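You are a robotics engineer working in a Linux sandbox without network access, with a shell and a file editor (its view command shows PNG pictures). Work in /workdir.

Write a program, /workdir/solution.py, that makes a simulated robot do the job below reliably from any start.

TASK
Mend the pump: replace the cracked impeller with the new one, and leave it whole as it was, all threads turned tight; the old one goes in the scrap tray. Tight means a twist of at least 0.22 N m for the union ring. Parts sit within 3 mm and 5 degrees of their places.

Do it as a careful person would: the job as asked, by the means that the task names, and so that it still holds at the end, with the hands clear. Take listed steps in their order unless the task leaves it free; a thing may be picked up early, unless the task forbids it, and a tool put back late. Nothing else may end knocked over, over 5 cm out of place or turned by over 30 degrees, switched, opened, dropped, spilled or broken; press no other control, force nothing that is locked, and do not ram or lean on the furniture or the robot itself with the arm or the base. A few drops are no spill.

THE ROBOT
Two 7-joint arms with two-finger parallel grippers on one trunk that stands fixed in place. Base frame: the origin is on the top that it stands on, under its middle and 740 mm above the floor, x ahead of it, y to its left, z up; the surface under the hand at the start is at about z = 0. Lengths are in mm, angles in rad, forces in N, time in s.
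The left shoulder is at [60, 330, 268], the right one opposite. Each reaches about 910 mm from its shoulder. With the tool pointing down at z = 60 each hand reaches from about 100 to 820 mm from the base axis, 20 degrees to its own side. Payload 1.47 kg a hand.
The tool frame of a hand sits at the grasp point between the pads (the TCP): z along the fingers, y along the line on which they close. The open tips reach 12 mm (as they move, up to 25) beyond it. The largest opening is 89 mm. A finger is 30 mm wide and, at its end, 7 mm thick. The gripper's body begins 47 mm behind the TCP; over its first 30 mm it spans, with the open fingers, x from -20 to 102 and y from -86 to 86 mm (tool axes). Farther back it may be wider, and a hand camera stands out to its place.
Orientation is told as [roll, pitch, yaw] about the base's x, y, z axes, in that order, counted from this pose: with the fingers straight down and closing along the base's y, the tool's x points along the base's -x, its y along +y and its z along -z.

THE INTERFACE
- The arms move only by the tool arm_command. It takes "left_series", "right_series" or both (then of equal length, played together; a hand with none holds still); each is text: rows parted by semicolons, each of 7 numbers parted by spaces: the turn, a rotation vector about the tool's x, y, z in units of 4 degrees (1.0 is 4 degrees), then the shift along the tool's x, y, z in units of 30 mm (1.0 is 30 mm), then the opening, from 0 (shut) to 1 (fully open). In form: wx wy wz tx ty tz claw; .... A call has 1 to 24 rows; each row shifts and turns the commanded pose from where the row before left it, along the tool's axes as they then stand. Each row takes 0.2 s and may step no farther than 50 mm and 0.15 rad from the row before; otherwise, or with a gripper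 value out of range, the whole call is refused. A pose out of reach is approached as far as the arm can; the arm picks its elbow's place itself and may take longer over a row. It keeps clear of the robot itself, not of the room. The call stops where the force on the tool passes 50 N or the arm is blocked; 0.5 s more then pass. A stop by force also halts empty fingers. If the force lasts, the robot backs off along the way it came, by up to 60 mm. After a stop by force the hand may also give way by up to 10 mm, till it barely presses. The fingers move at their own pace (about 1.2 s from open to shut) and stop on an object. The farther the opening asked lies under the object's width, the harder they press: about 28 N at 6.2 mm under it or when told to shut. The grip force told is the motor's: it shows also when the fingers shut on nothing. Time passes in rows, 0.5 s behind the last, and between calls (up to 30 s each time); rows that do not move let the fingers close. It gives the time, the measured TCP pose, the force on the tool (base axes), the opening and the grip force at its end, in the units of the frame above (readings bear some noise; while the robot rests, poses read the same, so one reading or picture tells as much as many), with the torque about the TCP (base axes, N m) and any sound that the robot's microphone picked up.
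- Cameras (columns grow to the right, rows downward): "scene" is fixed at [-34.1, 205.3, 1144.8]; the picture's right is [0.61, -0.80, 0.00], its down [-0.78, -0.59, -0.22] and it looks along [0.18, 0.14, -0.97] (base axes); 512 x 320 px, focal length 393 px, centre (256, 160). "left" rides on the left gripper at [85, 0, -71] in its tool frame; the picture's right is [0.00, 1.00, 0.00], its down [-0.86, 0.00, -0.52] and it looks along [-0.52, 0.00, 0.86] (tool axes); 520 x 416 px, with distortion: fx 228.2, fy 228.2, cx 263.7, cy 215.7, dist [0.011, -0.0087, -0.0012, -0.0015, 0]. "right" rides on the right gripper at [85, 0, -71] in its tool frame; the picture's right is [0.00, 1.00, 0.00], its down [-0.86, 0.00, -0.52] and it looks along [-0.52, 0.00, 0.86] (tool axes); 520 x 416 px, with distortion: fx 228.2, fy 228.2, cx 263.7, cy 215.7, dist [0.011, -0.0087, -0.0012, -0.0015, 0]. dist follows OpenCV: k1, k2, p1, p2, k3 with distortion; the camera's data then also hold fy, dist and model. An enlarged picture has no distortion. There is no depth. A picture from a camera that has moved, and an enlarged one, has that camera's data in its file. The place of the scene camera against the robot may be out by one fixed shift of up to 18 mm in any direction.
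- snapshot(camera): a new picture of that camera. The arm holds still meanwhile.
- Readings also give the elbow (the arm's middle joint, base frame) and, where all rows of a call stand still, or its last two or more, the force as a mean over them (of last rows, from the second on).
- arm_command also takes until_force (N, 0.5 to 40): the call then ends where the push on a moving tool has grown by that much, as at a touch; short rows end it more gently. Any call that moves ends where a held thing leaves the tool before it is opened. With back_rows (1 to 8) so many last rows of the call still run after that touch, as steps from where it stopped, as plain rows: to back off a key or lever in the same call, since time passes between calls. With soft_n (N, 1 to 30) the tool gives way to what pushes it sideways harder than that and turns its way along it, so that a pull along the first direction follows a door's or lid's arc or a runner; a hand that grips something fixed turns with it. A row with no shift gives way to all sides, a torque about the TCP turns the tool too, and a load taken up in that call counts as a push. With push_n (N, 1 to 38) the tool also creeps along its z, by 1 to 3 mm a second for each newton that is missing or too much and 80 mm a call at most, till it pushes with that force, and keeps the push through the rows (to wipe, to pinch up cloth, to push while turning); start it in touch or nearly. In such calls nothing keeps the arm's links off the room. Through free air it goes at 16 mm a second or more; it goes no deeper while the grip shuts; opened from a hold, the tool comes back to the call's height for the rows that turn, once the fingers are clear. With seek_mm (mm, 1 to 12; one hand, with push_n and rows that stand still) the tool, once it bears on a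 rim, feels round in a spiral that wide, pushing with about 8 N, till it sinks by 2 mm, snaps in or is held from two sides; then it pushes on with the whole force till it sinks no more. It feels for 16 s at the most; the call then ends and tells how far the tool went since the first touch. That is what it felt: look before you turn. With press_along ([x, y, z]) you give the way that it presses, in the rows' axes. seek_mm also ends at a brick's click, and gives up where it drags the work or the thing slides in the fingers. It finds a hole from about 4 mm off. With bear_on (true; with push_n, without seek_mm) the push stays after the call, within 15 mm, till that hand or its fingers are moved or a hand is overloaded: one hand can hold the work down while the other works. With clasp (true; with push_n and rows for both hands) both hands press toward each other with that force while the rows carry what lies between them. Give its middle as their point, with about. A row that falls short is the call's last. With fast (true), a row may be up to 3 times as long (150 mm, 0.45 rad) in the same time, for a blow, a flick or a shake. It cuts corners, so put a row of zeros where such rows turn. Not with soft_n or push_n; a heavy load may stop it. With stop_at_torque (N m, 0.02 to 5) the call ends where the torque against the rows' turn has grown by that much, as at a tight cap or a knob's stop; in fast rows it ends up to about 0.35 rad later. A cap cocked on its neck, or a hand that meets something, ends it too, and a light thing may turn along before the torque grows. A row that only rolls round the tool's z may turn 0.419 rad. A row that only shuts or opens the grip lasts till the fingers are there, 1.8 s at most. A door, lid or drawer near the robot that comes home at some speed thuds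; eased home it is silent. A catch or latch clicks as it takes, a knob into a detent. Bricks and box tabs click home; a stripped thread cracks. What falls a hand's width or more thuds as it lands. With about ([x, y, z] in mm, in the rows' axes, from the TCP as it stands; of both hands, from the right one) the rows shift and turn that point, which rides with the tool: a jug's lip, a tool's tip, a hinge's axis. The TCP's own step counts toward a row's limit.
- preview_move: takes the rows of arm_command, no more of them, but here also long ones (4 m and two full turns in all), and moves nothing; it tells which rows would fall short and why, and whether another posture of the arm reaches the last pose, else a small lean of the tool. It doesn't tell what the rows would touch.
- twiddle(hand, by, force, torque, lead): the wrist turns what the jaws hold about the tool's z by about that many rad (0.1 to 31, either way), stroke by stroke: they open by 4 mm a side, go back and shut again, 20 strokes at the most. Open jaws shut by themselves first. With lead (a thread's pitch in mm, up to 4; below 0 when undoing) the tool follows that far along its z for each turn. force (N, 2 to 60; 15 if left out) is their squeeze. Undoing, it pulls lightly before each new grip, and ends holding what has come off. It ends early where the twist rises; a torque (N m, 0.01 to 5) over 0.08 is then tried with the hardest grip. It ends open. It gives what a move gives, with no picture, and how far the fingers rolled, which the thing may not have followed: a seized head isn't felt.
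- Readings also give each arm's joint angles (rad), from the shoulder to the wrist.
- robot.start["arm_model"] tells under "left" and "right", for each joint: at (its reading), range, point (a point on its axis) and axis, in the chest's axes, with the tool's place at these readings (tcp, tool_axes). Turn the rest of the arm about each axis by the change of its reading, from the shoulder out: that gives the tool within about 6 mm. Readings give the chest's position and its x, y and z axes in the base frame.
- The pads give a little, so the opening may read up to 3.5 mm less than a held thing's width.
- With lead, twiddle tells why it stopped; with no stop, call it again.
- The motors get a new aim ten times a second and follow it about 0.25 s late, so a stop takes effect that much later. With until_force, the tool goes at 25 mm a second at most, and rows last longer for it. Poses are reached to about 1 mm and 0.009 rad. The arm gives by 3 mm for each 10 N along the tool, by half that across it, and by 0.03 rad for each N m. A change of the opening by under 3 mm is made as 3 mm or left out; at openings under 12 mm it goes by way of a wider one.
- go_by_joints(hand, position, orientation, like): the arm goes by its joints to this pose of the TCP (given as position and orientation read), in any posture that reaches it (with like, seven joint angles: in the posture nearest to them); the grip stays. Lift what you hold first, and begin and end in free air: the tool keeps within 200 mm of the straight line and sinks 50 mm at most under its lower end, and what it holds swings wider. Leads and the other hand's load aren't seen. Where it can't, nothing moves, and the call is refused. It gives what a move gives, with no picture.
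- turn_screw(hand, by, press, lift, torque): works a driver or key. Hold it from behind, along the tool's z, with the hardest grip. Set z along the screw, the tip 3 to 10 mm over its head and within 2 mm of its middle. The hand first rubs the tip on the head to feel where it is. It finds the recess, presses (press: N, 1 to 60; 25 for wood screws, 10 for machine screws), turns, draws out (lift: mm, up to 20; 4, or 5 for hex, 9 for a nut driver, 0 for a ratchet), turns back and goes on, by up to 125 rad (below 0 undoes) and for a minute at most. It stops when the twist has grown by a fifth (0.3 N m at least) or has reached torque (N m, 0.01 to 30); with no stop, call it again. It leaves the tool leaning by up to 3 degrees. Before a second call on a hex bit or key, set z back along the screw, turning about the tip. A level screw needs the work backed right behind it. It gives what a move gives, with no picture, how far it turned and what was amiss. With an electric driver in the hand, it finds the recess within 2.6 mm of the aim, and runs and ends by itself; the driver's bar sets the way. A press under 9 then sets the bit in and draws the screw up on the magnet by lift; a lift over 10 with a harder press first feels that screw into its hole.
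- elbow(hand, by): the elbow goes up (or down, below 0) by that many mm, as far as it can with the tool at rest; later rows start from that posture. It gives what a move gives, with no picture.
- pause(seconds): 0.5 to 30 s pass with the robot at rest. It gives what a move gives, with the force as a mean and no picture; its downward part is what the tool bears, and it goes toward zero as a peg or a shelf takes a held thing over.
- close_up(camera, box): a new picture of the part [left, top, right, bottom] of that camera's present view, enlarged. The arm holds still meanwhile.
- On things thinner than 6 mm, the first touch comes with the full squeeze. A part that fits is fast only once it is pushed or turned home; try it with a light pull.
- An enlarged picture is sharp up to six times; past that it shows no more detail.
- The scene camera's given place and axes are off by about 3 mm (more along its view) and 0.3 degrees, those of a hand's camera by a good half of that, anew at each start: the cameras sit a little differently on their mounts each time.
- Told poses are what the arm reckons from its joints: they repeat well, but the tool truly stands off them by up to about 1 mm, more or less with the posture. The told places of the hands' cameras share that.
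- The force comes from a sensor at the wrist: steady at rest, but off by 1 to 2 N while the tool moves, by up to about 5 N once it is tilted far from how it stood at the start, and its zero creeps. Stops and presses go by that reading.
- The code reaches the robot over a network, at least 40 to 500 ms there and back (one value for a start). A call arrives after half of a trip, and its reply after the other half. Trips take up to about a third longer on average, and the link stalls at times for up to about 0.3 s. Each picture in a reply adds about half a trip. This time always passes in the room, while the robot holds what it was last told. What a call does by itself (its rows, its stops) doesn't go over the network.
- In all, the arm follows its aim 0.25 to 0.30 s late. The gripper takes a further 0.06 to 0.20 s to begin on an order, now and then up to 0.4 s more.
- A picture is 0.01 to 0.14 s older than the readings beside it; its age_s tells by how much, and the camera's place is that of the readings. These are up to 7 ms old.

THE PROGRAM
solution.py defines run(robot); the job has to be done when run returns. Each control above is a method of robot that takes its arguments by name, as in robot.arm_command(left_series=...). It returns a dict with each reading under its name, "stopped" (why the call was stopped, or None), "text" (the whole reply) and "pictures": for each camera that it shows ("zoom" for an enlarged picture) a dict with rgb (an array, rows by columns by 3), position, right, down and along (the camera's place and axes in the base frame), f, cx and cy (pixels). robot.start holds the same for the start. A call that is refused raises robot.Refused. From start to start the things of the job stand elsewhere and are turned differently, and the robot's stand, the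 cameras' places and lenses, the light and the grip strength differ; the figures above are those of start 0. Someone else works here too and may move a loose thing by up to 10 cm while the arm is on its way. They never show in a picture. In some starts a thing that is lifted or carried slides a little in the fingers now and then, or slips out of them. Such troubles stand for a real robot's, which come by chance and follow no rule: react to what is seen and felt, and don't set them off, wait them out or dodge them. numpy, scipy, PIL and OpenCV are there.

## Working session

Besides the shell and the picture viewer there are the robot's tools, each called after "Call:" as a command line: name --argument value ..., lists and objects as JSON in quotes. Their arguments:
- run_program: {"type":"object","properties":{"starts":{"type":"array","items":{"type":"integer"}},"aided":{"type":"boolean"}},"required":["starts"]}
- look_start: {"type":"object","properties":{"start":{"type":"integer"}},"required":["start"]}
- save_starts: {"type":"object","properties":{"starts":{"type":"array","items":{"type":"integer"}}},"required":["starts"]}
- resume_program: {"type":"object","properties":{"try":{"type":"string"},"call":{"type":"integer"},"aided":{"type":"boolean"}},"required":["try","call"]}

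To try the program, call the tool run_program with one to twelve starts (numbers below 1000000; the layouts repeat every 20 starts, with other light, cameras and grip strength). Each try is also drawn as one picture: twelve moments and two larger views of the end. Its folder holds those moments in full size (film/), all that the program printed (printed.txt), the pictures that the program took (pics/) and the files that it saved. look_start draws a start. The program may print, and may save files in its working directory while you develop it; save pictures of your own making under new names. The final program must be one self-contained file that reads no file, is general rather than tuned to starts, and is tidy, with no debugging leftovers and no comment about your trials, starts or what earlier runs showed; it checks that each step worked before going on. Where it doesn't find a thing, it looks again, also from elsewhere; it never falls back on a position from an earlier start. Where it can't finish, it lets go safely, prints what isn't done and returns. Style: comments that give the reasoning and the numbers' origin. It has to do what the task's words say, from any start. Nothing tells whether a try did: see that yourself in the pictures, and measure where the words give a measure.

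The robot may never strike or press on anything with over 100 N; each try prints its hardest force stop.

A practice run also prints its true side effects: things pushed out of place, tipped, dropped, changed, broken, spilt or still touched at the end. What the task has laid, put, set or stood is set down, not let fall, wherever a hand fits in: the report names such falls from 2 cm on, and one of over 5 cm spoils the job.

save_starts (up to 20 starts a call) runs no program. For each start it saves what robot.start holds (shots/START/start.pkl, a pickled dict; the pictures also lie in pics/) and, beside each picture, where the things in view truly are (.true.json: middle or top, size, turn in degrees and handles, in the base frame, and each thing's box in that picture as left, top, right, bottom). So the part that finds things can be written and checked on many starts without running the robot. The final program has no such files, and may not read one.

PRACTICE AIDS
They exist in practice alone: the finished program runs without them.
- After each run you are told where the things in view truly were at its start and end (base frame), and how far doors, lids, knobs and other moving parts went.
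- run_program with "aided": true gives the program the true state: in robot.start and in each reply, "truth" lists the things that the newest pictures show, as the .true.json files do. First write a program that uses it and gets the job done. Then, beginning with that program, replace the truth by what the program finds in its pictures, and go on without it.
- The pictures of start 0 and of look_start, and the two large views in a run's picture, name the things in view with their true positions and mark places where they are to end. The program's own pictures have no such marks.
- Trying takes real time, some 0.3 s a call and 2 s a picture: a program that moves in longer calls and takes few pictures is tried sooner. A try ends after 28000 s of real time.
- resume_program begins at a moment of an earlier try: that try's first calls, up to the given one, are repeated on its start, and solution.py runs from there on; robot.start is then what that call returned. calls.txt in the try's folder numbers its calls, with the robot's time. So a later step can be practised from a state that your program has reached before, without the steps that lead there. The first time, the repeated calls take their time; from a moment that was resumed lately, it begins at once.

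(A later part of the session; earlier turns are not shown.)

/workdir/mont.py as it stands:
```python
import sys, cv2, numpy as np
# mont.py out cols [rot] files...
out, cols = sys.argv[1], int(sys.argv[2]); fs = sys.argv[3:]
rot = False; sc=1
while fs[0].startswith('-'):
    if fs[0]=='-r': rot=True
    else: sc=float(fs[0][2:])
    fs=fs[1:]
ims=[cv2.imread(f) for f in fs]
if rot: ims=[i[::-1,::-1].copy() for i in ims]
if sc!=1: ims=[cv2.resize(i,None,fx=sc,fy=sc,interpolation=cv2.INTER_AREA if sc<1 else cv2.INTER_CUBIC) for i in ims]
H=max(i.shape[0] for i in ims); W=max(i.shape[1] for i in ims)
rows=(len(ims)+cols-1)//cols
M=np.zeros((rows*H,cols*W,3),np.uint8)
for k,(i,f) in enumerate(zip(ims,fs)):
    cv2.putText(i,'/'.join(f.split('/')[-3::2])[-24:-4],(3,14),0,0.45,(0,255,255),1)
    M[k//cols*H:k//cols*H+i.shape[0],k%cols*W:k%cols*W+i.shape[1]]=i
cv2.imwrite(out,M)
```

Call:
run_program --starts '[5,8,9,10,11,13,14,15,16,17,18,19]' --aided true

```text
start 5: the program ran to its end; ended at 592 s after 305 calls; force stops 0; side effects: none; picture: runs/026_start5/film.png
truly, at the start (base frame, mm): new impeller middle [363.0, -20.0, 24.0], turned 130.0 degrees; pump cover middle [340.0, 100.0, 133.0], turned -90.0 degrees; union ring middle [340.0, 100.0, 111.0], turned -90.0 degrees; leaflet middle [558.0, -187.0, 133.0], turned -90.0 degrees
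truly, at the end (base frame, mm): pump cover middle [340.0, 100.0, 133.0], turned -90.0 degrees; union ring middle [340.0, 100.0, 111.0], turned -93.0 degrees; leaflet middle [558.0, -187.0, 133.0], turned -90.0 degrees
The pump is mended and the cracked impeller is in the scrap tray.
calls 305 time 592.2

start 8: the program ran to its end; ended at 559 s after 327 calls; force stops 0; side effects: none; picture: runs/026_start8/film.png
truly, at the start (base frame, mm): new impeller middle [138.0, 224.0, 24.0], turned -130.0 degrees; pump cover middle [10.0, 150.0, 133.0], turned 90.0 degrees; union ring middle [10.0, 150.0, 111.0], turned 90.0 degrees; scrap top [295.0, -310.0, 4.0], turned 89.0 degrees
truly, at the end (base frame, mm): new impeller middle [10.0, 150.0, 102.0], turned -63.0 degrees; pump cover middle [10.0, 150.0, 133.0], turned 147.0 degrees; union ring middle [10.0, 150.0, 111.0], turned 148.0 degrees; cracked impeller middle [293.0, -307.0, 28.0], turned 68.0 degrees; scrap top [295.0, -310.0, 4.0], turned 89.0 degrees; leaflet middle [-223.0, 332.0, 133.0], turned 108.0 degrees
The pump is mended and the cracked impeller is in the scrap tray.
calls 323 time 559.0

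start 9: the program ran to its end; ended at 492 s after 311 calls; force stops 0; side effects: none; picture: runs/026_start9/film.png
truly, at the start (base frame, mm): new impeller middle [235.0, -154.0, 24.0], turned -92.0 degrees; pump cover middle [290.0, 50.0, 133.0], turned -90.0 degrees; union ring middle [290.0, 50.0, 111.0], turned -90.0 degrees; scrap top [5.0, 510.0, 4.0], turned -91.0 degrees; leaflet middle [473.0, -163.0, 133.0], turned -96.0 degrees
truly, at the end (base frame, mm): pump cover middle [291.0, 50.0, 133.0], turned -105.0 degrees; union ring middle [290.0, 50.0, 111.0], turned -86.0 degrees; cracked impeller middle [2.0, 544.0, 28.0], turned 24.0 degrees; scrap top [5.0, 510.0, 4.0], turned -91.0 degrees; leaflet middle [473.0, -163.0, 133.0], turned -96.0 degrees
The pump is mended and the cracked impeller is in the scrap tray.
calls 311 time 491.7

start 10: the program ran to its end; ended at 690 s after 418 calls; force stops 0; side effects: none; picture: runs/026_start10/film.png
truly, at the start (base frame, mm): new impeller middle [441.0, 156.0, 24.0], turned 7.0 degrees; pump cover middle [340.0, 100.0, 133.0], turned -90.0 degrees; union ring middle [340.0, 100.0, 111.0], turned -90.0 degrees; scrap top [55.0, 560.0, 4.0], turned -91.0 degrees; leaflet middle [627.0, -114.0, 133.0], turned -93.0 degrees
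truly, at the end (base frame, mm): pump cover middle [340.0, 100.0, 133.0], turned -90.0 degrees; union ring middle [340.0, 100.0, 111.0], turned -93.0 degrees; cracked impeller middle [55.0, 563.0, 28.0], turned -31.0 degrees; scrap top [55.0, 560.0, 4.0], turned -91.0 degrees; leaflet middle [627.0, -114.0, 133.0], turned -93.0 degrees
The pump is mended and the cracked impeller is in the scrap tray.
calls 418 time 690.1

start 11: the program ran to its end; ended at 696 s after 523 calls; force stops 0; side effects: none; picture: runs/026_start11/film.png
truly, at the start (base frame, mm): new impeller middle [290.0, -103.0, 24.0], turned -141.0 degrees; pump cover middle [290.0, 150.0, 133.0], turned -90.0 degrees; union ring middle [290.0, 150.0, 111.0], turned -90.0 degrees; scrap top [5.0, 610.0, 4.0], turned -91.0 degrees; leaflet middle [533.0, -106.0, 133.0], turned -88.0 degrees
truly, at the end (base frame, mm): new impeller middle [290.0, -103.0, 24.0], turned -141.0 degrees; pump cover middle [221.0, 45.0, 27.0], turned -19.0 degrees; union ring middle [460.0, 230.0, 9.0], turned 21.0 degrees; cracked impeller middle [290.0, 150.0, 102.0], turned -90.0 degrees; leaflet middle [533.0, -106.0, 133.0], turned -88.0 degrees
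The cover has slipped out of the fingers.
Stopped: the cover is nowhere to be found. Not done: take the cover off; scrap the cracked impeller; fit the new impeller; put the cover on; screw the union ring tight
calls 523 time 696.2

start 13: the program ran to its end; ended at 544 s after 307 calls; force stops 0; side effects: none; picture: runs/026_start13/film.png
truly, at the start (base frame, mm): new impeller middle [90.0, 119.0, 24.0], turned -81.0 degrees; pump cover middle [113.0, -99.0, 133.0], turned 135.0 degrees; union ring middle [113.0, -99.0, 111.0], turned 135.0 degrees; scrap top [640.0, -222.0, 4.0], turned 134.0 degrees
truly, at the end (base frame, mm): new impeller middle [113.0, -98.0, 102.0], turned -66.0 degrees; pump cover middle [113.0, -99.0, 133.0], turned 134.0 degrees; union ring middle [113.0, -99.0, 111.0], turned 126.0 degrees; cracked impeller middle [639.0, -231.0, 28.0], turned 90.0 degrees; scrap top [640.0, -222.0, 4.0], turned 134.0 degrees; leaflet middle [-183.0, -96.0, 133.0], turned 139.0 degrees
The pump is mended and the cracked impeller is in the scrap tray.
calls 307 time 543.6

start 14: the program ran to its end; ended at 850 s after 609 calls; force stops 0; side effects: none; picture: runs/026_start14/film.png
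truly, at the start (base frame, mm): new impeller middle [222.0, 108.0, 24.0], turned -2.0 degrees; pump cover middle [290.0, 50.0, 133.0], turned -90.0 degrees; union ring middle [290.0, 50.0, 111.0], turned -90.0 degrees; scrap top [5.0, 510.0, 4.0], turned -91.0 degrees; leaflet middle [502.0, -109.0, 133.0], turned -90.0 degrees
truly, at the end (base frame, mm): new impeller middle [290.0, 50.0, 102.0], turned 57.0 degrees; pump cover middle [405.0, 275.0, 27.0], turned -106.0 degrees; union ring middle [290.0, -135.0, 9.0], turned 4.0 degrees; cracked impeller middle [-5.0, 540.0, 28.0], turned -16.0 degrees; scrap top [5.0, 510.0, 4.0], turned -91.0 degrees; leaflet middle [502.0, -109.0, 133.0], turned -90.0 degrees
Stopped: the cover is nowhere to be found. Not done: put the cover on; screw the union ring tight
calls 609 time 849.6

start 15: the program ran to its end; ended at 605 s after 374 calls; force stops 0; side effects: none; picture: runs/026_start15/film.png
truly, at the start (base frame, mm): new impeller middle [186.0, -143.0, 24.0], turned -148.0 degrees; pump cover middle [113.0, -170.0, 133.0], turned 135.0 degrees; union ring middle [113.0, -170.0, 111.0], turned 135.0 degrees; scrap top [640.0, -293.0, 4.0], turned 134.0 degrees
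truly, at the end (base frame, mm): new impeller middle [113.0, -170.0, 103.0], turned -46.0 degrees; pump cover middle [114.0, -170.0, 133.0], turned 135.0 degrees; union ring middle [113.0, -170.0, 111.0], turned 116.0 degrees; cracked impeller middle [633.0, -293.0, 28.0], turned 72.0 degrees; scrap top [640.0, -293.0, 4.0], turned 134.0 degrees; leaflet middle [-233.0, -216.0, 133.0], turned 124.0 degrees
The pump is mended and the cracked impeller is in the scrap tray.
calls 374 time 605.4

start 16: the program ran to its end; ended at 502 s after 324 calls; force stops 0; side effects: none; picture: runs/026_start16/film.png
truly, at the start (base frame, mm): new impeller middle [228.0, -160.0, 24.0], turned 52.0 degrees; pump cover middle [340.0, 100.0, 133.0], turned -90.0 degrees; union ring middle [340.0, 100.0, 111.0], turned -90.0 degrees; scrap top [55.0, 560.0, 4.0], turned -91.0 degrees
truly, at the end (base frame, mm): pump cover middle [340.0, 100.0, 133.0], turned -90.0 degrees; union ring middle [340.0, 100.0, 111.0], turned -92.0 degrees; cracked impeller middle [53.0, 566.0, 28.0], turned -31.0 degrees; scrap top [55.0, 560.0, 4.0], turned -91.0 degrees; leaflet middle [630.0, -176.0, 133.0], turned -88.0 degrees
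The pump is mended and the cracked impeller is in the scrap tray.
calls 324 time 501.9

start 17: the program ran to its end; ended at 588 s after 311 calls; force stops 0; side effects: none; picture: runs/026_start17/film.png
truly, at the start (base frame, mm): new impeller middle [336.0, -45.0, 24.0], turned 46.0 degrees; pump cover middle [340.0, 50.0, 133.0], turned -90.0 degrees; union ring middle [340.0, 50.0, 111.0], turned -90.0 degrees; scrap top [55.0, 510.0, 4.0], turned -91.0 degrees; leaflet middle [576.0, -76.0, 133.0], turned -88.0 degrees
truly, at the end (base frame, mm): pump cover middle [341.0, 50.0, 133.0], turned -90.0 degrees; union ring middle [340.0, 50.0, 111.0], turned -93.0 degrees; cracked impeller middle [44.0, 544.0, 28.0], turned 14.0 degrees; scrap top [55.0, 510.0, 4.0], turned -91.0 degrees; leaflet middle [576.0, -76.0, 133.0], turned -88.0 degrees
The pump is mended and the cracked impeller is in the scrap tray.
calls 311 time 587.8

start 18: the program ran to its end; ended at 394 s after 269 calls; force stops 0; side effects: none; picture: runs/026_start18/film.png
truly, at the start (base frame, mm): new impeller middle [404.0, -38.0, 24.0], turned -24.0 degrees; pump cover middle [340.0, 50.0, 133.0], turned -90.0 degrees; union ring middle [340.0, 50.0, 111.0], turned -90.0 degrees; scrap top [55.0, 510.0, 4.0], turned -91.0 degrees; leaflet middle [574.0, -46.0, 133.0], turned -84.0 degrees
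truly, at the end (base frame, mm): new impeller middle [404.0, -38.0, 24.0], turned -24.0 degrees; pump cover middle [366.0, 144.0, 27.0], turned -85.0 degrees; union ring middle [320.0, -136.0, 9.0], turned -30.0 degrees; cracked impeller middle [340.0, 50.0, 102.0], turned -90.0 degrees; scrap top [55.0, 510.0, 4.0], turned -91.0 degrees; leaflet middle [574.0, -46.0, 133.0], turned -84.0 degrees
The cover has slipped out of the fingers.
Stopped: the cover cannot be picked up. Not done: take the cover off; scrap the cracked impeller; fit the new impeller; put the cover on; screw the union ring tight
calls 269 time 393.8

start 19: the program ran to its end; ended at 866 s after 498 calls; force stops 0; side effects: none; picture: runs/026_start19/film.png
truly, at the start (base frame, mm): new impeller middle [270.0, 135.0, 24.0], turned -173.0 degrees; pump cover middle [340.0, 100.0, 133.0], turned -90.0 degrees; union ring middle [340.0, 100.0, 111.0], turned -90.0 degrees; scrap top [55.0, 560.0, 4.0], turned -91.0 degrees; leaflet middle [572.0, -10.0, 133.0], turned -100.0 degrees
truly, at the end (base frame, mm): pump cover middle [340.0, 100.0, 133.0], turned -88.0 degrees; union ring middle [340.0, 100.0, 111.0], turned -96.0 degrees; cracked impeller middle [55.0, 566.0, 28.0], turned 3.0 degrees; scrap top [55.0, 560.0, 4.0], turned -91.0 degrees; leaflet middle [572.0, -10.0, 133.0], turned -100.0 degrees
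The cracked impeller has slipped out of the fingers.
The cracked impeller has slipped out of the fingers.
The pump is mended and the cracked impeller is in the scrap tray.
calls 498 time 865.7
```

```bash
cd /workdir; for s in 11 14 18; do echo == $s; grep -v "undo\|screw\|visit\|pull\|make way" runs/026_start$s/log.txt | sed 's/array//g; s/  */ /g' | cut -c1-200 | head -40; done
```

```text
== 11
 15 16 survey [295. 150.] [ 7.5 615. 1.57] [ 290. -100.]
 18 20 measure union ring [291.7 150.5] 0.95 off (([1.7, 0.5]), 0) k01m
 24 29 feel union ring 144.50 0.50
 82 122 bias [-1.42 -0.78 -0.01] pump off (([0.15, 0.05]), 0)
 90 131 ground [460. 230.] 167 167 305 true (([ 0.01, -0.38, 1.7 ]), 1)
 93 137 set down union ring [0.6 0. 1.6] [-0.1 -0.2 0.2]
102 152 feel cover 184.30 -0.70
117 173 > arm_command ['stopped in row 1 (left hand): the held thing left the tool; the commanded pose is now the measured one']
117 173 LOST cover [218.8 43.4]
137 199 locate cover [220. 45. 20.] [221.21 44.35 23.84] [-0.01 -0.02 -1. ] low -30.31 ov 0.94 (([-0.17, -1.33]), 0) k02l
146 210 locate cover [260. 90. 20.] [222.13 45.47 23.25] [ 0.07 -0.08 -0.99] low -31.08 ov 0.92 (([ 2.93, -1.67]), 0) k06l
155 221 locate cover [290.15 150.05 125. ] [278.88 142.31 109.97] [ 0.79 0.58 -0.18] low 85.35 ov 0.51 (([ 79.29, 113.07]), 0) k10l
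164 232 locate cover [336.2 130.58 30. ] [252.12 30.75 63.89] [-0. 0.98 -0.21] low 39.11 ov 0.85 (([31.06, 12.12]), 0) k14l
173 243 locate cover [309.62 196.1 30. ] [279.97 200.68 -30.58] [ 0.99 -0.01 -0.15] low -55.07 ov 0.43 (([ 85.68, 155.46]), 0) k18l
182 254 locate cover [244.1 169.52 30. ] [276.96 201.12 -2.68] [0.93 0.19 0.3 ] low -23.59 ov 0.57 (([ 81.18, 161.3 ]), 0) k22l
191 265 locate cover [270.68 104. 30. ] [222.31 45.26 9.38] [0.02 0.03 1. ] low 8.74 ov 0.92 (([1.96, 0.97]), 0) k26l
200 276 locate cover [222.96 45.97 36.36] [221.18 44.14 23.91] [-0.03 0.01 -1. ] low -30.27 ov 0.93 (([-0.7 , -0.48]), 0) k30l
220 300 locate cover [235. 40. 20.] [221.66 43.74 23.72] [-0.04 0.04 -1. ] low -30.54 ov 0.93 (([-0.51, -0.18]), 0) k34l
226 311 locate cover [630. 175. 20.] [689.1 137.33 105.98] [ 0.55 0.25 -0.8 ] low 59.16 ov 0.49 (([482.86, 98.98]), 0) k38l
242 329 locate cover [215. 60. 20.] [220.96 45.02 24.16] [-0.02 -0.04 -1. ] low -30.04 ov 0.93 (([-0.56, -0.93]), 0) k39l
251 341 locate cover [260. 210. 20.] [308.46 200.53 -1.87] [-0.98 0.17 0.1 ] low -24.78 ov 0.49 (([ 60.97, 160.06]), 0) k43l
270 362 locate cover [230. 60. 20.] [221.66 44.8 23.61] [-0.04 -0.04 -1. ] low -30.65 ov 0.92 (([-0.51, -1.18]), 0) k47l
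279 374 locate cover [320. 210. 20.] [306.41 210.53 7.95] [ 0.6 -0.75 -0.27] low -16.98 ov 0.47 (([101.55, 145.2 ]), 0) k51l
299 404 locate cover [ 370. -525. 20.] [ 483.68 -604.19 61.21] [-0.56 0.53 -0.64] low 21.94 ov 0.00 (([ 247.68, -634.93]), 0) k55l
319 429 locate cover [220. 30. 20.] [220.63 43.58 24.27] [-0. 0.04 -1. ] low -29.92 ov 0.93 (([-0.47, -0.39]), 0) k59l
328 441 locate cover [325. 80. 20.] [223.7 45.05 21.05] [0.38 0.61 0.7 ] low 7.70 ov 0.78 (([13.02, 16.42]), 0) k63l
337 453 locate cover [234.02 61.42 39.88] [221.49 45. 23.8 ] [-0.03 -0.04 -1. ] low -30.43 ov 0.93 (([-0.31, -1.01]), 0) k67l
357 478 locate cover [205. 45. 20.] [220.32 44.3 24.3 ] [ 0.03 -0.01 -1. ] low -29.84 ov 0.93 (([ 0.03, -0.9 ]), 0) k71l
366 490 locate cover [330. 95. 20.] [341.51 96.3 13.63] [-1. -0. -0.] low -9.90 ov 0.55 (([93.51, 51.17]), 0) k75l
387 518 locate cover [200. 60. 20.] [220.32 45.12 24.42] [ 0.01 -0.06 -1. ] low -29.84 ov 0.93 (([-0.43, -1.49]), 0) k79l
396 529 locate cover [180. 145. 20.] [233.6 10.52 52.36] [0.47 0.88 0.1 ] low 29.46 ov 0.00 (([ 25.33, -10.82]), 0) k83l
419 560 locate cover [275. 215. 20.] [272.81 200.21 0.34] [0.99 0.16 0.05] low -22.91 ov 0.51 (([ 78.42, 159.66]), 0) k87l
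428 571 locate cover [215. 75. 20.] [221.2 45.04 23.54] [-0.02 0. -1. ] low -30.59 ov 0.93 (([-0.44, 0.08]), 0) k91l
448 594 locate cover [305. 215. 20.] [305.71 200.3 0.3 ] [-0.98 0.17 0.05] low -22.92 ov 0.51 (([ 58.16, 159.97]), 0) k95l
457 606 locate cover [230. 75. 20.] [221.73 44.64 23.65] [-0.04 0.02 -1. ] low -30.58 ov 0.92 (([-0.48, 0.15]), 0) k99l
472 625 locate cover [240. 105. 20.] [221.49 46.04 24.17] [ 0. -0.04 -1. ] low -30.03 ov 0.92 (([ 0.6 , -0.03]), 0) k103l
484 644 locate cover [235. 190. 20.] [316.82 200.85 1.53] [-0.98 0.18 -0.1 ] low -22.68 ov 0.52 (([ 69.37, 160.61]), 0) k107l
487 651 travel ended None [-0.28 0.13 -0.02 0.03 0.05 -0.16 -0.24]
488 653 travel ended None [-0.42 0.19 -0.03 0.05 0.06 -0.22 -0.36]
489 655 travel ended None [-0.46 0.21 -0.04 0.05 0.06 -0.25 -0.4 ]
== 14
 15 17 survey [290. 55.] [ 2.5 515. 1.57] [215. 105.]
 19 24 measure union ring [290.23 50.56] 0.96 off (([0.23, 0.56]), 0) k01m
 21 25 measure union ring [290.3 50.63] 0.97 off (([0.3 , 0.63]), 0) k02m
 27 34 feel union ring 144.20 0.20
 84 127 bias [-1.01 -0.4 -0. ] pump off (([-0.7, 0.2]), 0)
 91 135 ground [ 290. -135.] 145 145 305 true (([-0.13, 0.01, 0.8 ]), 0)
 94 142 set down union ring [-0.3 0.1 0.8] [0.6 0.4 0.4]
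103 157 feel cover 184.30 -0.70
118 178 ground [380. 225.] 161 161 305 true (([-0.96, 0.05, -0.4 ]), 1)
121 185 set down cover [ 0.3 0.5 -0.3] [0.5 0.2 0.1]
129 198 feel cracked impeller 150.50 -0.50
153 233 ground [ -5.5 540. ] 51 52 69 true (([-0.72, -0.65, 0.21]), 2)
156 239 set down cracked impeller [ 0. -0.5 0.6] [0.5 0.7 0. ]
163 248 measure new impeller [221.15 108.9 ] 0.94 off (([-0.85, 0.9 ]), 0) k03m
165 249 measure new impeller [221.43 108.9 ] 0.94 off (([-0.57, 0.9 ]), 0) k04m
175 262 in hand (([-0.78, -0.35, 0.4 ]), 0)
178 269 lower new impeller [ 0.3 0.6 13.7] [ 0.9 -0.1 -0.6]
179 272 pushed -1.60 [-4.8 5.8 33.3]
186 282 feel new impeller 150.20 -0.80
187 283 sits new impeller -0.30
192 288 measure cover [380.85 225.94] 0.97 off (([-0.15, -0.06]), 0) k05m
197 295 bad grasp cover 2.0
198 297 pick failed None
218 321 locate cover [400. 275. 20.] [403.94 275.1 19.31] [ 0.01 -0. -1. ] low -34.76 ov 0.95 (([-0.74, 0.07]), 0) k06l
228 335 locate cover [310. 115. 20.] [304.4 102.27 -5.16] [-0.98 0.18 0.08] low -28.17 ov 0.52 (([-127.08, -167.99]), 0) k10l
237 346 locate cover [289.3 50.2 125. ] [377.56 171.02 142.73] [-0.65 -0.55 -0.51] low 109.86 ov 0.62 (([ -45.11, -118.97]), 0) k14l
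246 358 locate cover [335.35 30.73 30. ] [340.98 1.08 -0.15] [-0.98 -0.04 0.18] low -22.36 ov 0.54 (([ -90.55, -275.06]), 0) k18l
255 369 locate cover [308.77 96.25 30. ] [236.03 104.35 6.77] [ 0.97 -0.03 -0.26] low -18.13 ov 0.52 (([-142.9 , -171.44]), 0) k22l
264 380 locate cover [243.25 69.67 30. ] [327.89 107.91 -14.96] [-0.96 0.07 0.26] low -36.34 ov 0.55 (([-103.1, -165.1]), 0) k26l
273 391 locate cover [269.83 4.15 30. ] [238.03 -0.76 4.11] [ 1. -0.01 0.01] low -19.36 ov 0.50 (([-139.97, -276.04]), 0) k30l
291 415 locate cover [415. 275. 20.] [404.62 274.88 19.54] [-0.05 0.01 -1. ] low -34.69 ov 0.95 (([-1.69, 0.18]), 0) k34l
300 426 locate cover [295. 120. 20.] [306.65 101.68 -4.16] [-0.99 0.14 -0.06] low -28.13 ov 0.51 (([-125.02, -169.48]), 0) k38l
319 449 locate cover [405. 260. 20.] [404.01 274.48 19.59] [-0.01 0.03 -1. ] low -34.58 ov 0.95 (([-1.32, 0.34]), 0) k42l
324 458 locate cover [590. 165. 20.] [588.23 57.39 95.61] [ 0.24 0.6 -0.77] low 50.37 ov 0.00 (([ 189.76, -201.54]), 0) k46l
344 481 locate cover [395. 290. 20.] [403.79 275.46 19.25] [ 0. -0.03 -1. ] low -34.91 ov 0.95 (([-1.13, -0.33]), 0) k47l
353 494 locate cover [235. 115. 20.] [332.26 107.6 18.65] [-0.92 0.02 -0.4 ] low -8.41 ov 0.53 (([ -97.49, -166.89]), 0) k51l
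365 514 locate cover [307.51 108.11 7.87] [304.38 102.09 -3.79] [-0.98 0.19 0.06] low -26.91 ov 0.51 (([-127.07, -167.76]), 0) k55l
383 539 locate cover [385. 270. 20.] [403.52 274.75 19.47] [ 0.02 0.03 -1. ] low -34.71 ov 0.95 (([-0.89, 0.44]), 0) k59l
392 550 locate cover [250. 115. 20.] [317.15 103.1 -7.46] [-0.99 0.13 0.03] low -30.81 ov 0.53 (([-114.62, -168.44]), 0) k63l
414 582 locate cover [420. 260. 20.] [404.37 274.65 19.23] [-0.01 0. -1. ] low -34.84 ov 0.94 (([-0.97, -0.23]), 0) k67l
== 18
 15 17 survey [340. 55.] [ 57.5 512.5 1.57] [405. -40.]
 19 24 measure union ring [341.4 49.52] 0.92 off (([ 1.4 , -0.48]), 0) k01m
 21 25 measure union ring [341.47 49.7 ] 0.92 off (([ 1.47, -0.3 ]), 0) k02m
 27 34 feel union ring 144.40 0.40
 86 130 bias [1.31 0.29 0. ] pump off (([0.28, 0.32]), 0)
 93 140 ground [ 320. -135.] 131 131 305 true (([-0.81, -0.07, 1.3 ]), 0)
 96 147 set down union ring [-0.3 -0.6 0.8] [0.4 0. 0.3]
104 161 feel cover 184.20 -0.80
114 179 > arm_command ['heard: thud', 'stopped in row 6 (left hand): the held thing left the tool; the commanded pose is now the measured one']
114 179 LOST cover [371.8 146.4]
137 212 locate cover [370. 150. 20.] [366.32 144.49 -1.16] [-0. -0.08 1. ] low -2.56 ov 0.77 (([ 0.29, -1.61]), 0) k03l
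142 220 measure cover [365.64 143.94] 0.71 off (([-0.36, -0.06]), 0) k07m
162 246 locate cover [370. 145. 20.] [366.33 144.09 -0.8 ] [-0. 0. 1.] low -0.87 ov 0.78 (([0.26, 0.17]), 0) k08l
166 252 measure cover [365.6 144.14] 0.71 off (([-0.4 , 0.14]), 0) k12m
187 279 locate cover [370. 145. 20.] [366.33 144.1 -1.17] [-0.01 -0. 1. ] low -1.32 ov 0.78 (([0.12, 0.04]), 0) k13l
191 286 measure cover [365.67 143.89] 0.71 off (([-0.33, -0.11]), 0) k17m
212 313 locate cover [370. 145. 20.] [366.21 144.26 -1.09] [-0.01 -0.01 1. ] low -1.26 ov 0.78 (([0.02, 0.09]), 0) k18l
216 319 measure cover [365.86 143.91] 0.71 off (([-0.14, -0.09]), 0) k22m
237 346 locate cover [370. 145. 20.] [366.22 144.07 -0.69] [-0.01 -0.01 1. ] low -0.87 ov 0.78 (([ 0.04, -0.13]), 0) k23l
241 353 measure cover [365.72 144.02] 0.72 off (([-0.28, 0.02]), 0) k27m
262 380 locate cover [370. 145. 20.] [366.35 144.37 -1.3 ] [-0.01 -0.02 1. ] low -1.63 ov 0.78 (([ 0.08, -0.04]), 0) k28l
266 387 measure cover [365.74 143.97] 0.71 off (([-0.26, -0.03]), 0) k32m
```

```bash
cd /workdir && for s in 19 10 15 8; do echo == $s; grep -v "undo\|screw\|visit\|pull\|make way\|feel\|ground\|set down" runs/026_start$s/log.txt | sed 's/array//g; s/  */ /g' | cut -c1-190 | head -40; done; python mont.py /tmp/m.png 3 runs/026_start18/k0[347]*.jpg runs/026_start11/k0[23]l.jpg runs/026_start14/k10l.jpg
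```

```text
== 19
 15 20 survey [340. 105.] [ 55. 565. 1.57] [265. 135.]
 19 28 measure union ring [338.56 99.04] 0.96 off (([-1.44, -0.96]), 0) k01m
 21 30 measure union ring [338.71 99.16] 0.97 off (([-1.29, -0.84]), 0) k02m
 85 148 bias [ 1.37 -0.83 0. ] pump off (([-0.52, 0.57]), 0)
149 264 > go_by_joints ['heard: thud', 'stopped (left hand): the held thing left the tool; the commanded pose is now the measured one']
149 264 LOST cracked impeller [238.5 472.5]
169 292 locate cracked impeller [255. 535. 20.] [248.13 507.5 5.89] [0.21 0.94 0.27] low -5.20 ov 0.86 (([-0.78, -0.93]), 76) k03l
169 292 stand up cracked impeller 100 1.58 left [258.92 555.34 40.85] z [ 0. 0. -1.] w 14 tilt, left, lean [74.58 0.58 74. ] 55.46
177 314 approach [-0.22 -0.24 -0.55] [-0.4 -0.1 -0.1]
197 349 measure cracked impeller [395.58 266.07] 0.98 off (([-1.42, 0.07]), 0) k07m
199 350 measure cracked impeller [395.77 266.14] 0.98 off (([-1.23, 0.14]), 0) k08m
211 369 > arm_command ['stopped in row 3 (left hand): the held thing left the tool; the commanded pose is now the measured one']
211 369 LOST cracked impeller [274.2 452.3]
232 399 locate cracked impeller [185. 40. 20.] [199.28 35.54 45.77] [-0.66 -0.55 -0.5 ] low 16.00 ov 0.00 (([ -99.62, -500.74]), 111) k09l
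241 414 locate cracked impeller [295. 165. 20.] [318.45 151.44 -14.02] [0.68 0.19 0.71] low -22.09 ov 0.53 (([ 51.67, -367.02]), 111) k13l
261 444 locate cracked impeller [275. 530. 20.] [282.4 499.35 18.75] [ 0.03 0.94 -0.33] low -4.72 ov 0.80 (([ 0.16, -1.02]), 111) k17l
261 444 stand up cracked impeller 44 1.26 left [283.41 529.56 31.61] z [-0.02 -0.5 -0.87] w 32 tilt, left, lean [109.35 5.35 74. ] 28.44
269 464 approach [-0.01 -0.36 0.19] [-0.4 -1. -0.7]
286 497 measure cracked impeller [395.32 265.99] 0.96 off (([-0.68, -0.01]), 0) k21m
288 499 measure cracked impeller [395.15 265.91] 0.96 off (([-0.85, -0.09]), 0) k22m
293 506 bad grasp cracked impeller 2.8
294 508 pick failed None
314 537 locate cracked impeller [430. 305. 20.] [429.17 304.52 -4.87] [ 0.03 -0.03 1. ] low -5.33 ov 0.93 (([-1.09, -0.09]), 0) k23l
318 543 measure cracked impeller [430.02 304.39] 0.96 off (([-0.98, 0.39]), 0) k27m
352 594 measure new impeller [269.39 135.43] 0.85 off (([-0.61, 0.43]), 0) k28m
354 596 measure new impeller [269.43 135.32] 0.87 off (([-0.57, 0.32]), 0) k29m
364 610 in hand (([-1.68, -0.5 , -0.2 ]), 1)
369 620 lower new impeller [-0.48 0.13 13.9 ] [-0.5 -0.2 0.1]
370 622 pushed -0.50 [-7.2 5.5 33.9]
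379 636 sits new impeller 1.20
385 646 measure cover [176.34 9.73] 0.84 off (([0.34, 0.73]), 0) k30m
398 666 in hand (([-2.04, -0.51, 0.8 ]), 0)
403 674 lower cover [-0.08 -0.27 4.1 ] [-0.7 -0.1 0.1]
404 692 > arm_command ['the left tool went since the first touch: [-1.6, 0.3, -3.6]']
404 692 sought cover [-1.78 -0.37 0.3 ] [ 0.5 -2.2 5.9]
413 706 sits cover 0.20
419 716 measure union ring [339.2 -84.73] 0.94 off (([-0.8 , 1.27]), 0) k31m
432 734 in hand (([-0.26, -0.65, 0.4 ]), 0)
437 744 lower union ring [-0.08 -0.07 0.5 ] [-1.1 0.1 0. ]
489 848 over 14.14 [ 0. -0.19 0.6 ]
== 10
 15 19 survey [340. 105.] [ 52.5 570. 1.57] [440. 160.]
 19 27 measure union ring [340.23 100.04] 0.92 off (([0.23, 0.04]), 0) k01m
 21 28 measure union ring [339.92 100.06] 0.92 off (([-0.08, 0.06]), 0) k02m
 82 136 bias [-0.06 0.59 -0. ] pump off (([ 0.3, -0.4]), 0)
188 311 measure cracked impeller [401.7 280.39] 0.94 off (([0.7 , 0.39]), 0) k03m
224 367 travel ended None [-0.31 0.19 -0.05 0.05 0.07 -0.22 -0.25]
225 368 travel ended None [-0.3 0.17 -0.06 0.05 0.06 -0.22 -0.24]
226 370 travel ended None [-0.21 0.13 -0.04 0.03 0.05 -0.15 -0.17]
227 372 travel ended None [-0.15 0.09 -0.02 0.02 0.03 -0.1 -0.12]
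243 397 measure cracked impeller [400.67 280.32] 0.94 off (([ 0.67, -0.68]), 0) k04m
271 440 measure new impeller [442.4 156.49] 0.91 off (([1.4 , 0.49]), 0) k05m
273 442 measure new impeller [442.35 156.41] 0.90 off (([1.35, 0.41]), 0) k06m
283 458 in hand (([0.56, 0.21, 1. ]), 0)
287 467 lower new impeller [ 0.1 0.1 14.5] [-0.1 -0.1 0.7]
288 469 pushed 0.70 [-4.9 3.4 32.1]
297 483 sits new impeller 1.00
303 492 measure cover [176.86 10.73] 0.83 off (([ 1.86, -0.27]), 0) k07m
316 511 in hand (([-0.43, 1.08, 0.1 ]), 0)
321 519 lower cover [ 0. -0.3 0.1] [-0.4 0.2 0.8]
328 530 sits cover 0.40
334 539 measure union ring [380.39 -84.76] 0.89 off (([0.39, 0.24]), 0) k08m
346 555 in hand (([-0.06, 0.33, 0.8 ]), 0)
350 564 lower union ring [0.2 0.2 0.7] [ 0. -0.1 0.7]
407 671 over 13.91 [-0.04 0.09 0.72]
415 683 sits union ring 0.30
== 15
 15 17 survey [ 120. -165.] [ 632.5 -292.5 2.36] [ 190. -140.]
 22 28 measure union ring [ 112.44 -169.29] 0.96 off (([-0.56, 0.71]), 0) k01m
 24 30 measure union ring [ 112.58 -169.58] 0.95 off (([-0.42, 0.42]), 0) k02m
 87 135 bias [ 0.36 -0.42 0. ] pump off (([0.13, 0.32]), 0)
161 256 travel ended None [-0.1 0.1 0.02 0.01 0.05 -0.09 -0.08]
164 259 measure new impeller [ 186.67 -142.19] 0.88 off (([0.67, 0.81]), 0) k03m
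176 275 in hand (([-0.76, -0.44, 6.3 ]), 0)
179 282 lower new impeller [ 0.17 0.58 20.3 ] [-0.1 -0.3 0.5]
180 299 > arm_command ['the right tool went since the first touch: [-2.0, 0.9, -7.8]']
180 299 sought new impeller [-1.63 1.28 12.3 ] [ 2.6 -1.3 6.5]
181 301 pushed -0.10 [-3.1 -6.5 36.5]
190 314 sits new impeller 1.00
195 319 measure cover [ 314.74 -119.49] 0.98 off (([-0.26, -0.49]), 0) k04m
207 335 in hand (([ 0.25, -0.32, 4.2 ]), 0)
212 343 lower cover [0.87 0.38 7.6 ] [-0.1 -0.3 0.6]
213 352 > arm_command ['the right tool went since the first touch: [-0.3, -3.6, -2.6]', 'stopped in row 1 (right hand): it sank and bears again, or is held from two sides; the commanded pose
213 352 sought cover [ 0.77 -3.42 5. ] [ 0. -0.2 1. ]
230 374 measure cover [294.68 -93.85] 0.98 off (([-0.32, -0.85]), 0) k05m
241 389 in hand (([ 1.7 , 0.29, -0.1 ]), 0)
246 396 lower cover [ 0.17 -0.12 4.6 ] [-0.1 -0.7 1. ]
247 401 > arm_command ['the right tool went since the first touch: [1.4, -2.2, 0.6]', 'stopped in row 1 (right hand): it sank and bears again, or is held from two sides; the commanded pose i
247 401 sought cover [ 1.87 -2.32 1. ] [-0.3 -0.3 0.6]
253 411 sits cover -0.10
259 420 measure union ring [195.28 0.78] 0.96 off (([ 0.28, -0.22]), 0) k06m
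264 427 bad grasp union ring 45.6
265 428 pick failed None
285 453 locate union ring [195. 60. 20.] [182.4 55.99 0.27] [-0.03 -0.03 1. ] low -0.80 ov 0.92 (([ 0.17, -0.25]), 0) k07l
289 458 measure union ring [182.36 55.9 ] 0.97 off (([ 0.36, -0.1 ]), 0) k11m
304 479 in hand (([0.16, 0.37, 1.5 ]), 0)
309 487 lower union ring [ 0.37 -0.32 1.1 ] [-0.2 -0.2 0.8]
363 588 over 13.85 [-0.16 -0.15 0.68]
371 598 sits union ring -0.20
== 8
 15 19 survey [ 20. 150.] [ 295. -310. 1.57] [140. 225.]
 20 29 measure union ring [ 12.14 151.64] 0.97 off (([2.14, 1.64]), 0) k01m
 22 30 measure union ring [ 12.16 151.96] 0.97 off (([2.16, 1.96]), 0) k02m
 85 142 bias [ 0.56 -2.35 0.02] pump off (([0.1, 0.7]), 0)
165 279 measure new impeller [138.51 223.87] 0.94 off (([ 0.51, -0.13]), 0) k03m
173 292 > arm_command ['right hand out of reach, approached as far as the arm can: row 2 (row 2: the arm would meet the other arm; short by 14.0 mm and 0.0 rad)']
173 292 refused it found no way there; nothing moved
176 296 > arm_command ['right hand out of reach, approached as far as the arm can: row 1 (row 1: the arm would meet the other arm; short by 9.0 mm and 0.017 rad)']
176 296 refused it found no way there; nothing moved
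179 300 > arm_command ['right hand out of reach, approached as far as the arm can: row 1 (row 1: the arm would meet the other arm; short by 11.0 mm and 0.017 rad)']
179 300 refused it found no way there; nothing moved
182 304 > arm_command ['right hand out of reach, approached as far as the arm can: row 1 (row 1: the arm would meet the other arm; short by 11.0 mm and 0.017 rad)']
182 304 refused it found no way there; nothing moved
185 308 > arm_command ['right hand out of reach, approached as far as the arm can: row 1 (row 1: the arm would meet the other arm; short by 11.0 mm and 0.035 rad)']
191 319 in hand (([-0.44, 0.39, 9.9 ]), 1)
196 328 lower new impeller [ 0.5 -0.2 23.7] [ 0.1 -0.3 0.7]
197 345 > arm_command ['the right tool went since the first touch: [-1.0, 0.6, -9.2]']
197 345 sought new impeller [-0.7 1.4 14. ] [-0.3 -1.3 6.6]
198 347 pushed -0.60 [ 1.9 -6. 31.9]
207 361 sits new impeller 0.30
212 368 measure cover [185.3 -25.14] 0.95 off (([0.3 , 0.86]), 0) k04m
225 387 in hand (([ 0.1 , 1.28, -0.4 ]), 1)
230 396 lower cover [ 0. -0.3 -0.6] [-0.1 -0.1 0.9]
237 406 sits cover 0.30
242 413 measure union ring [195.62 111.21] 0.93 off (([-0.38, 1.21]), 0) k05m
254 430 in hand (([0.85, 0.98, 0.61]), 0)
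259 440 lower union ring [-0.2 0.1 0.2] [ 0. -0.4 0.7]
312 540 over 13.74 [0.1 0.01 0.94]
320 552 sits union ring 0.00
```

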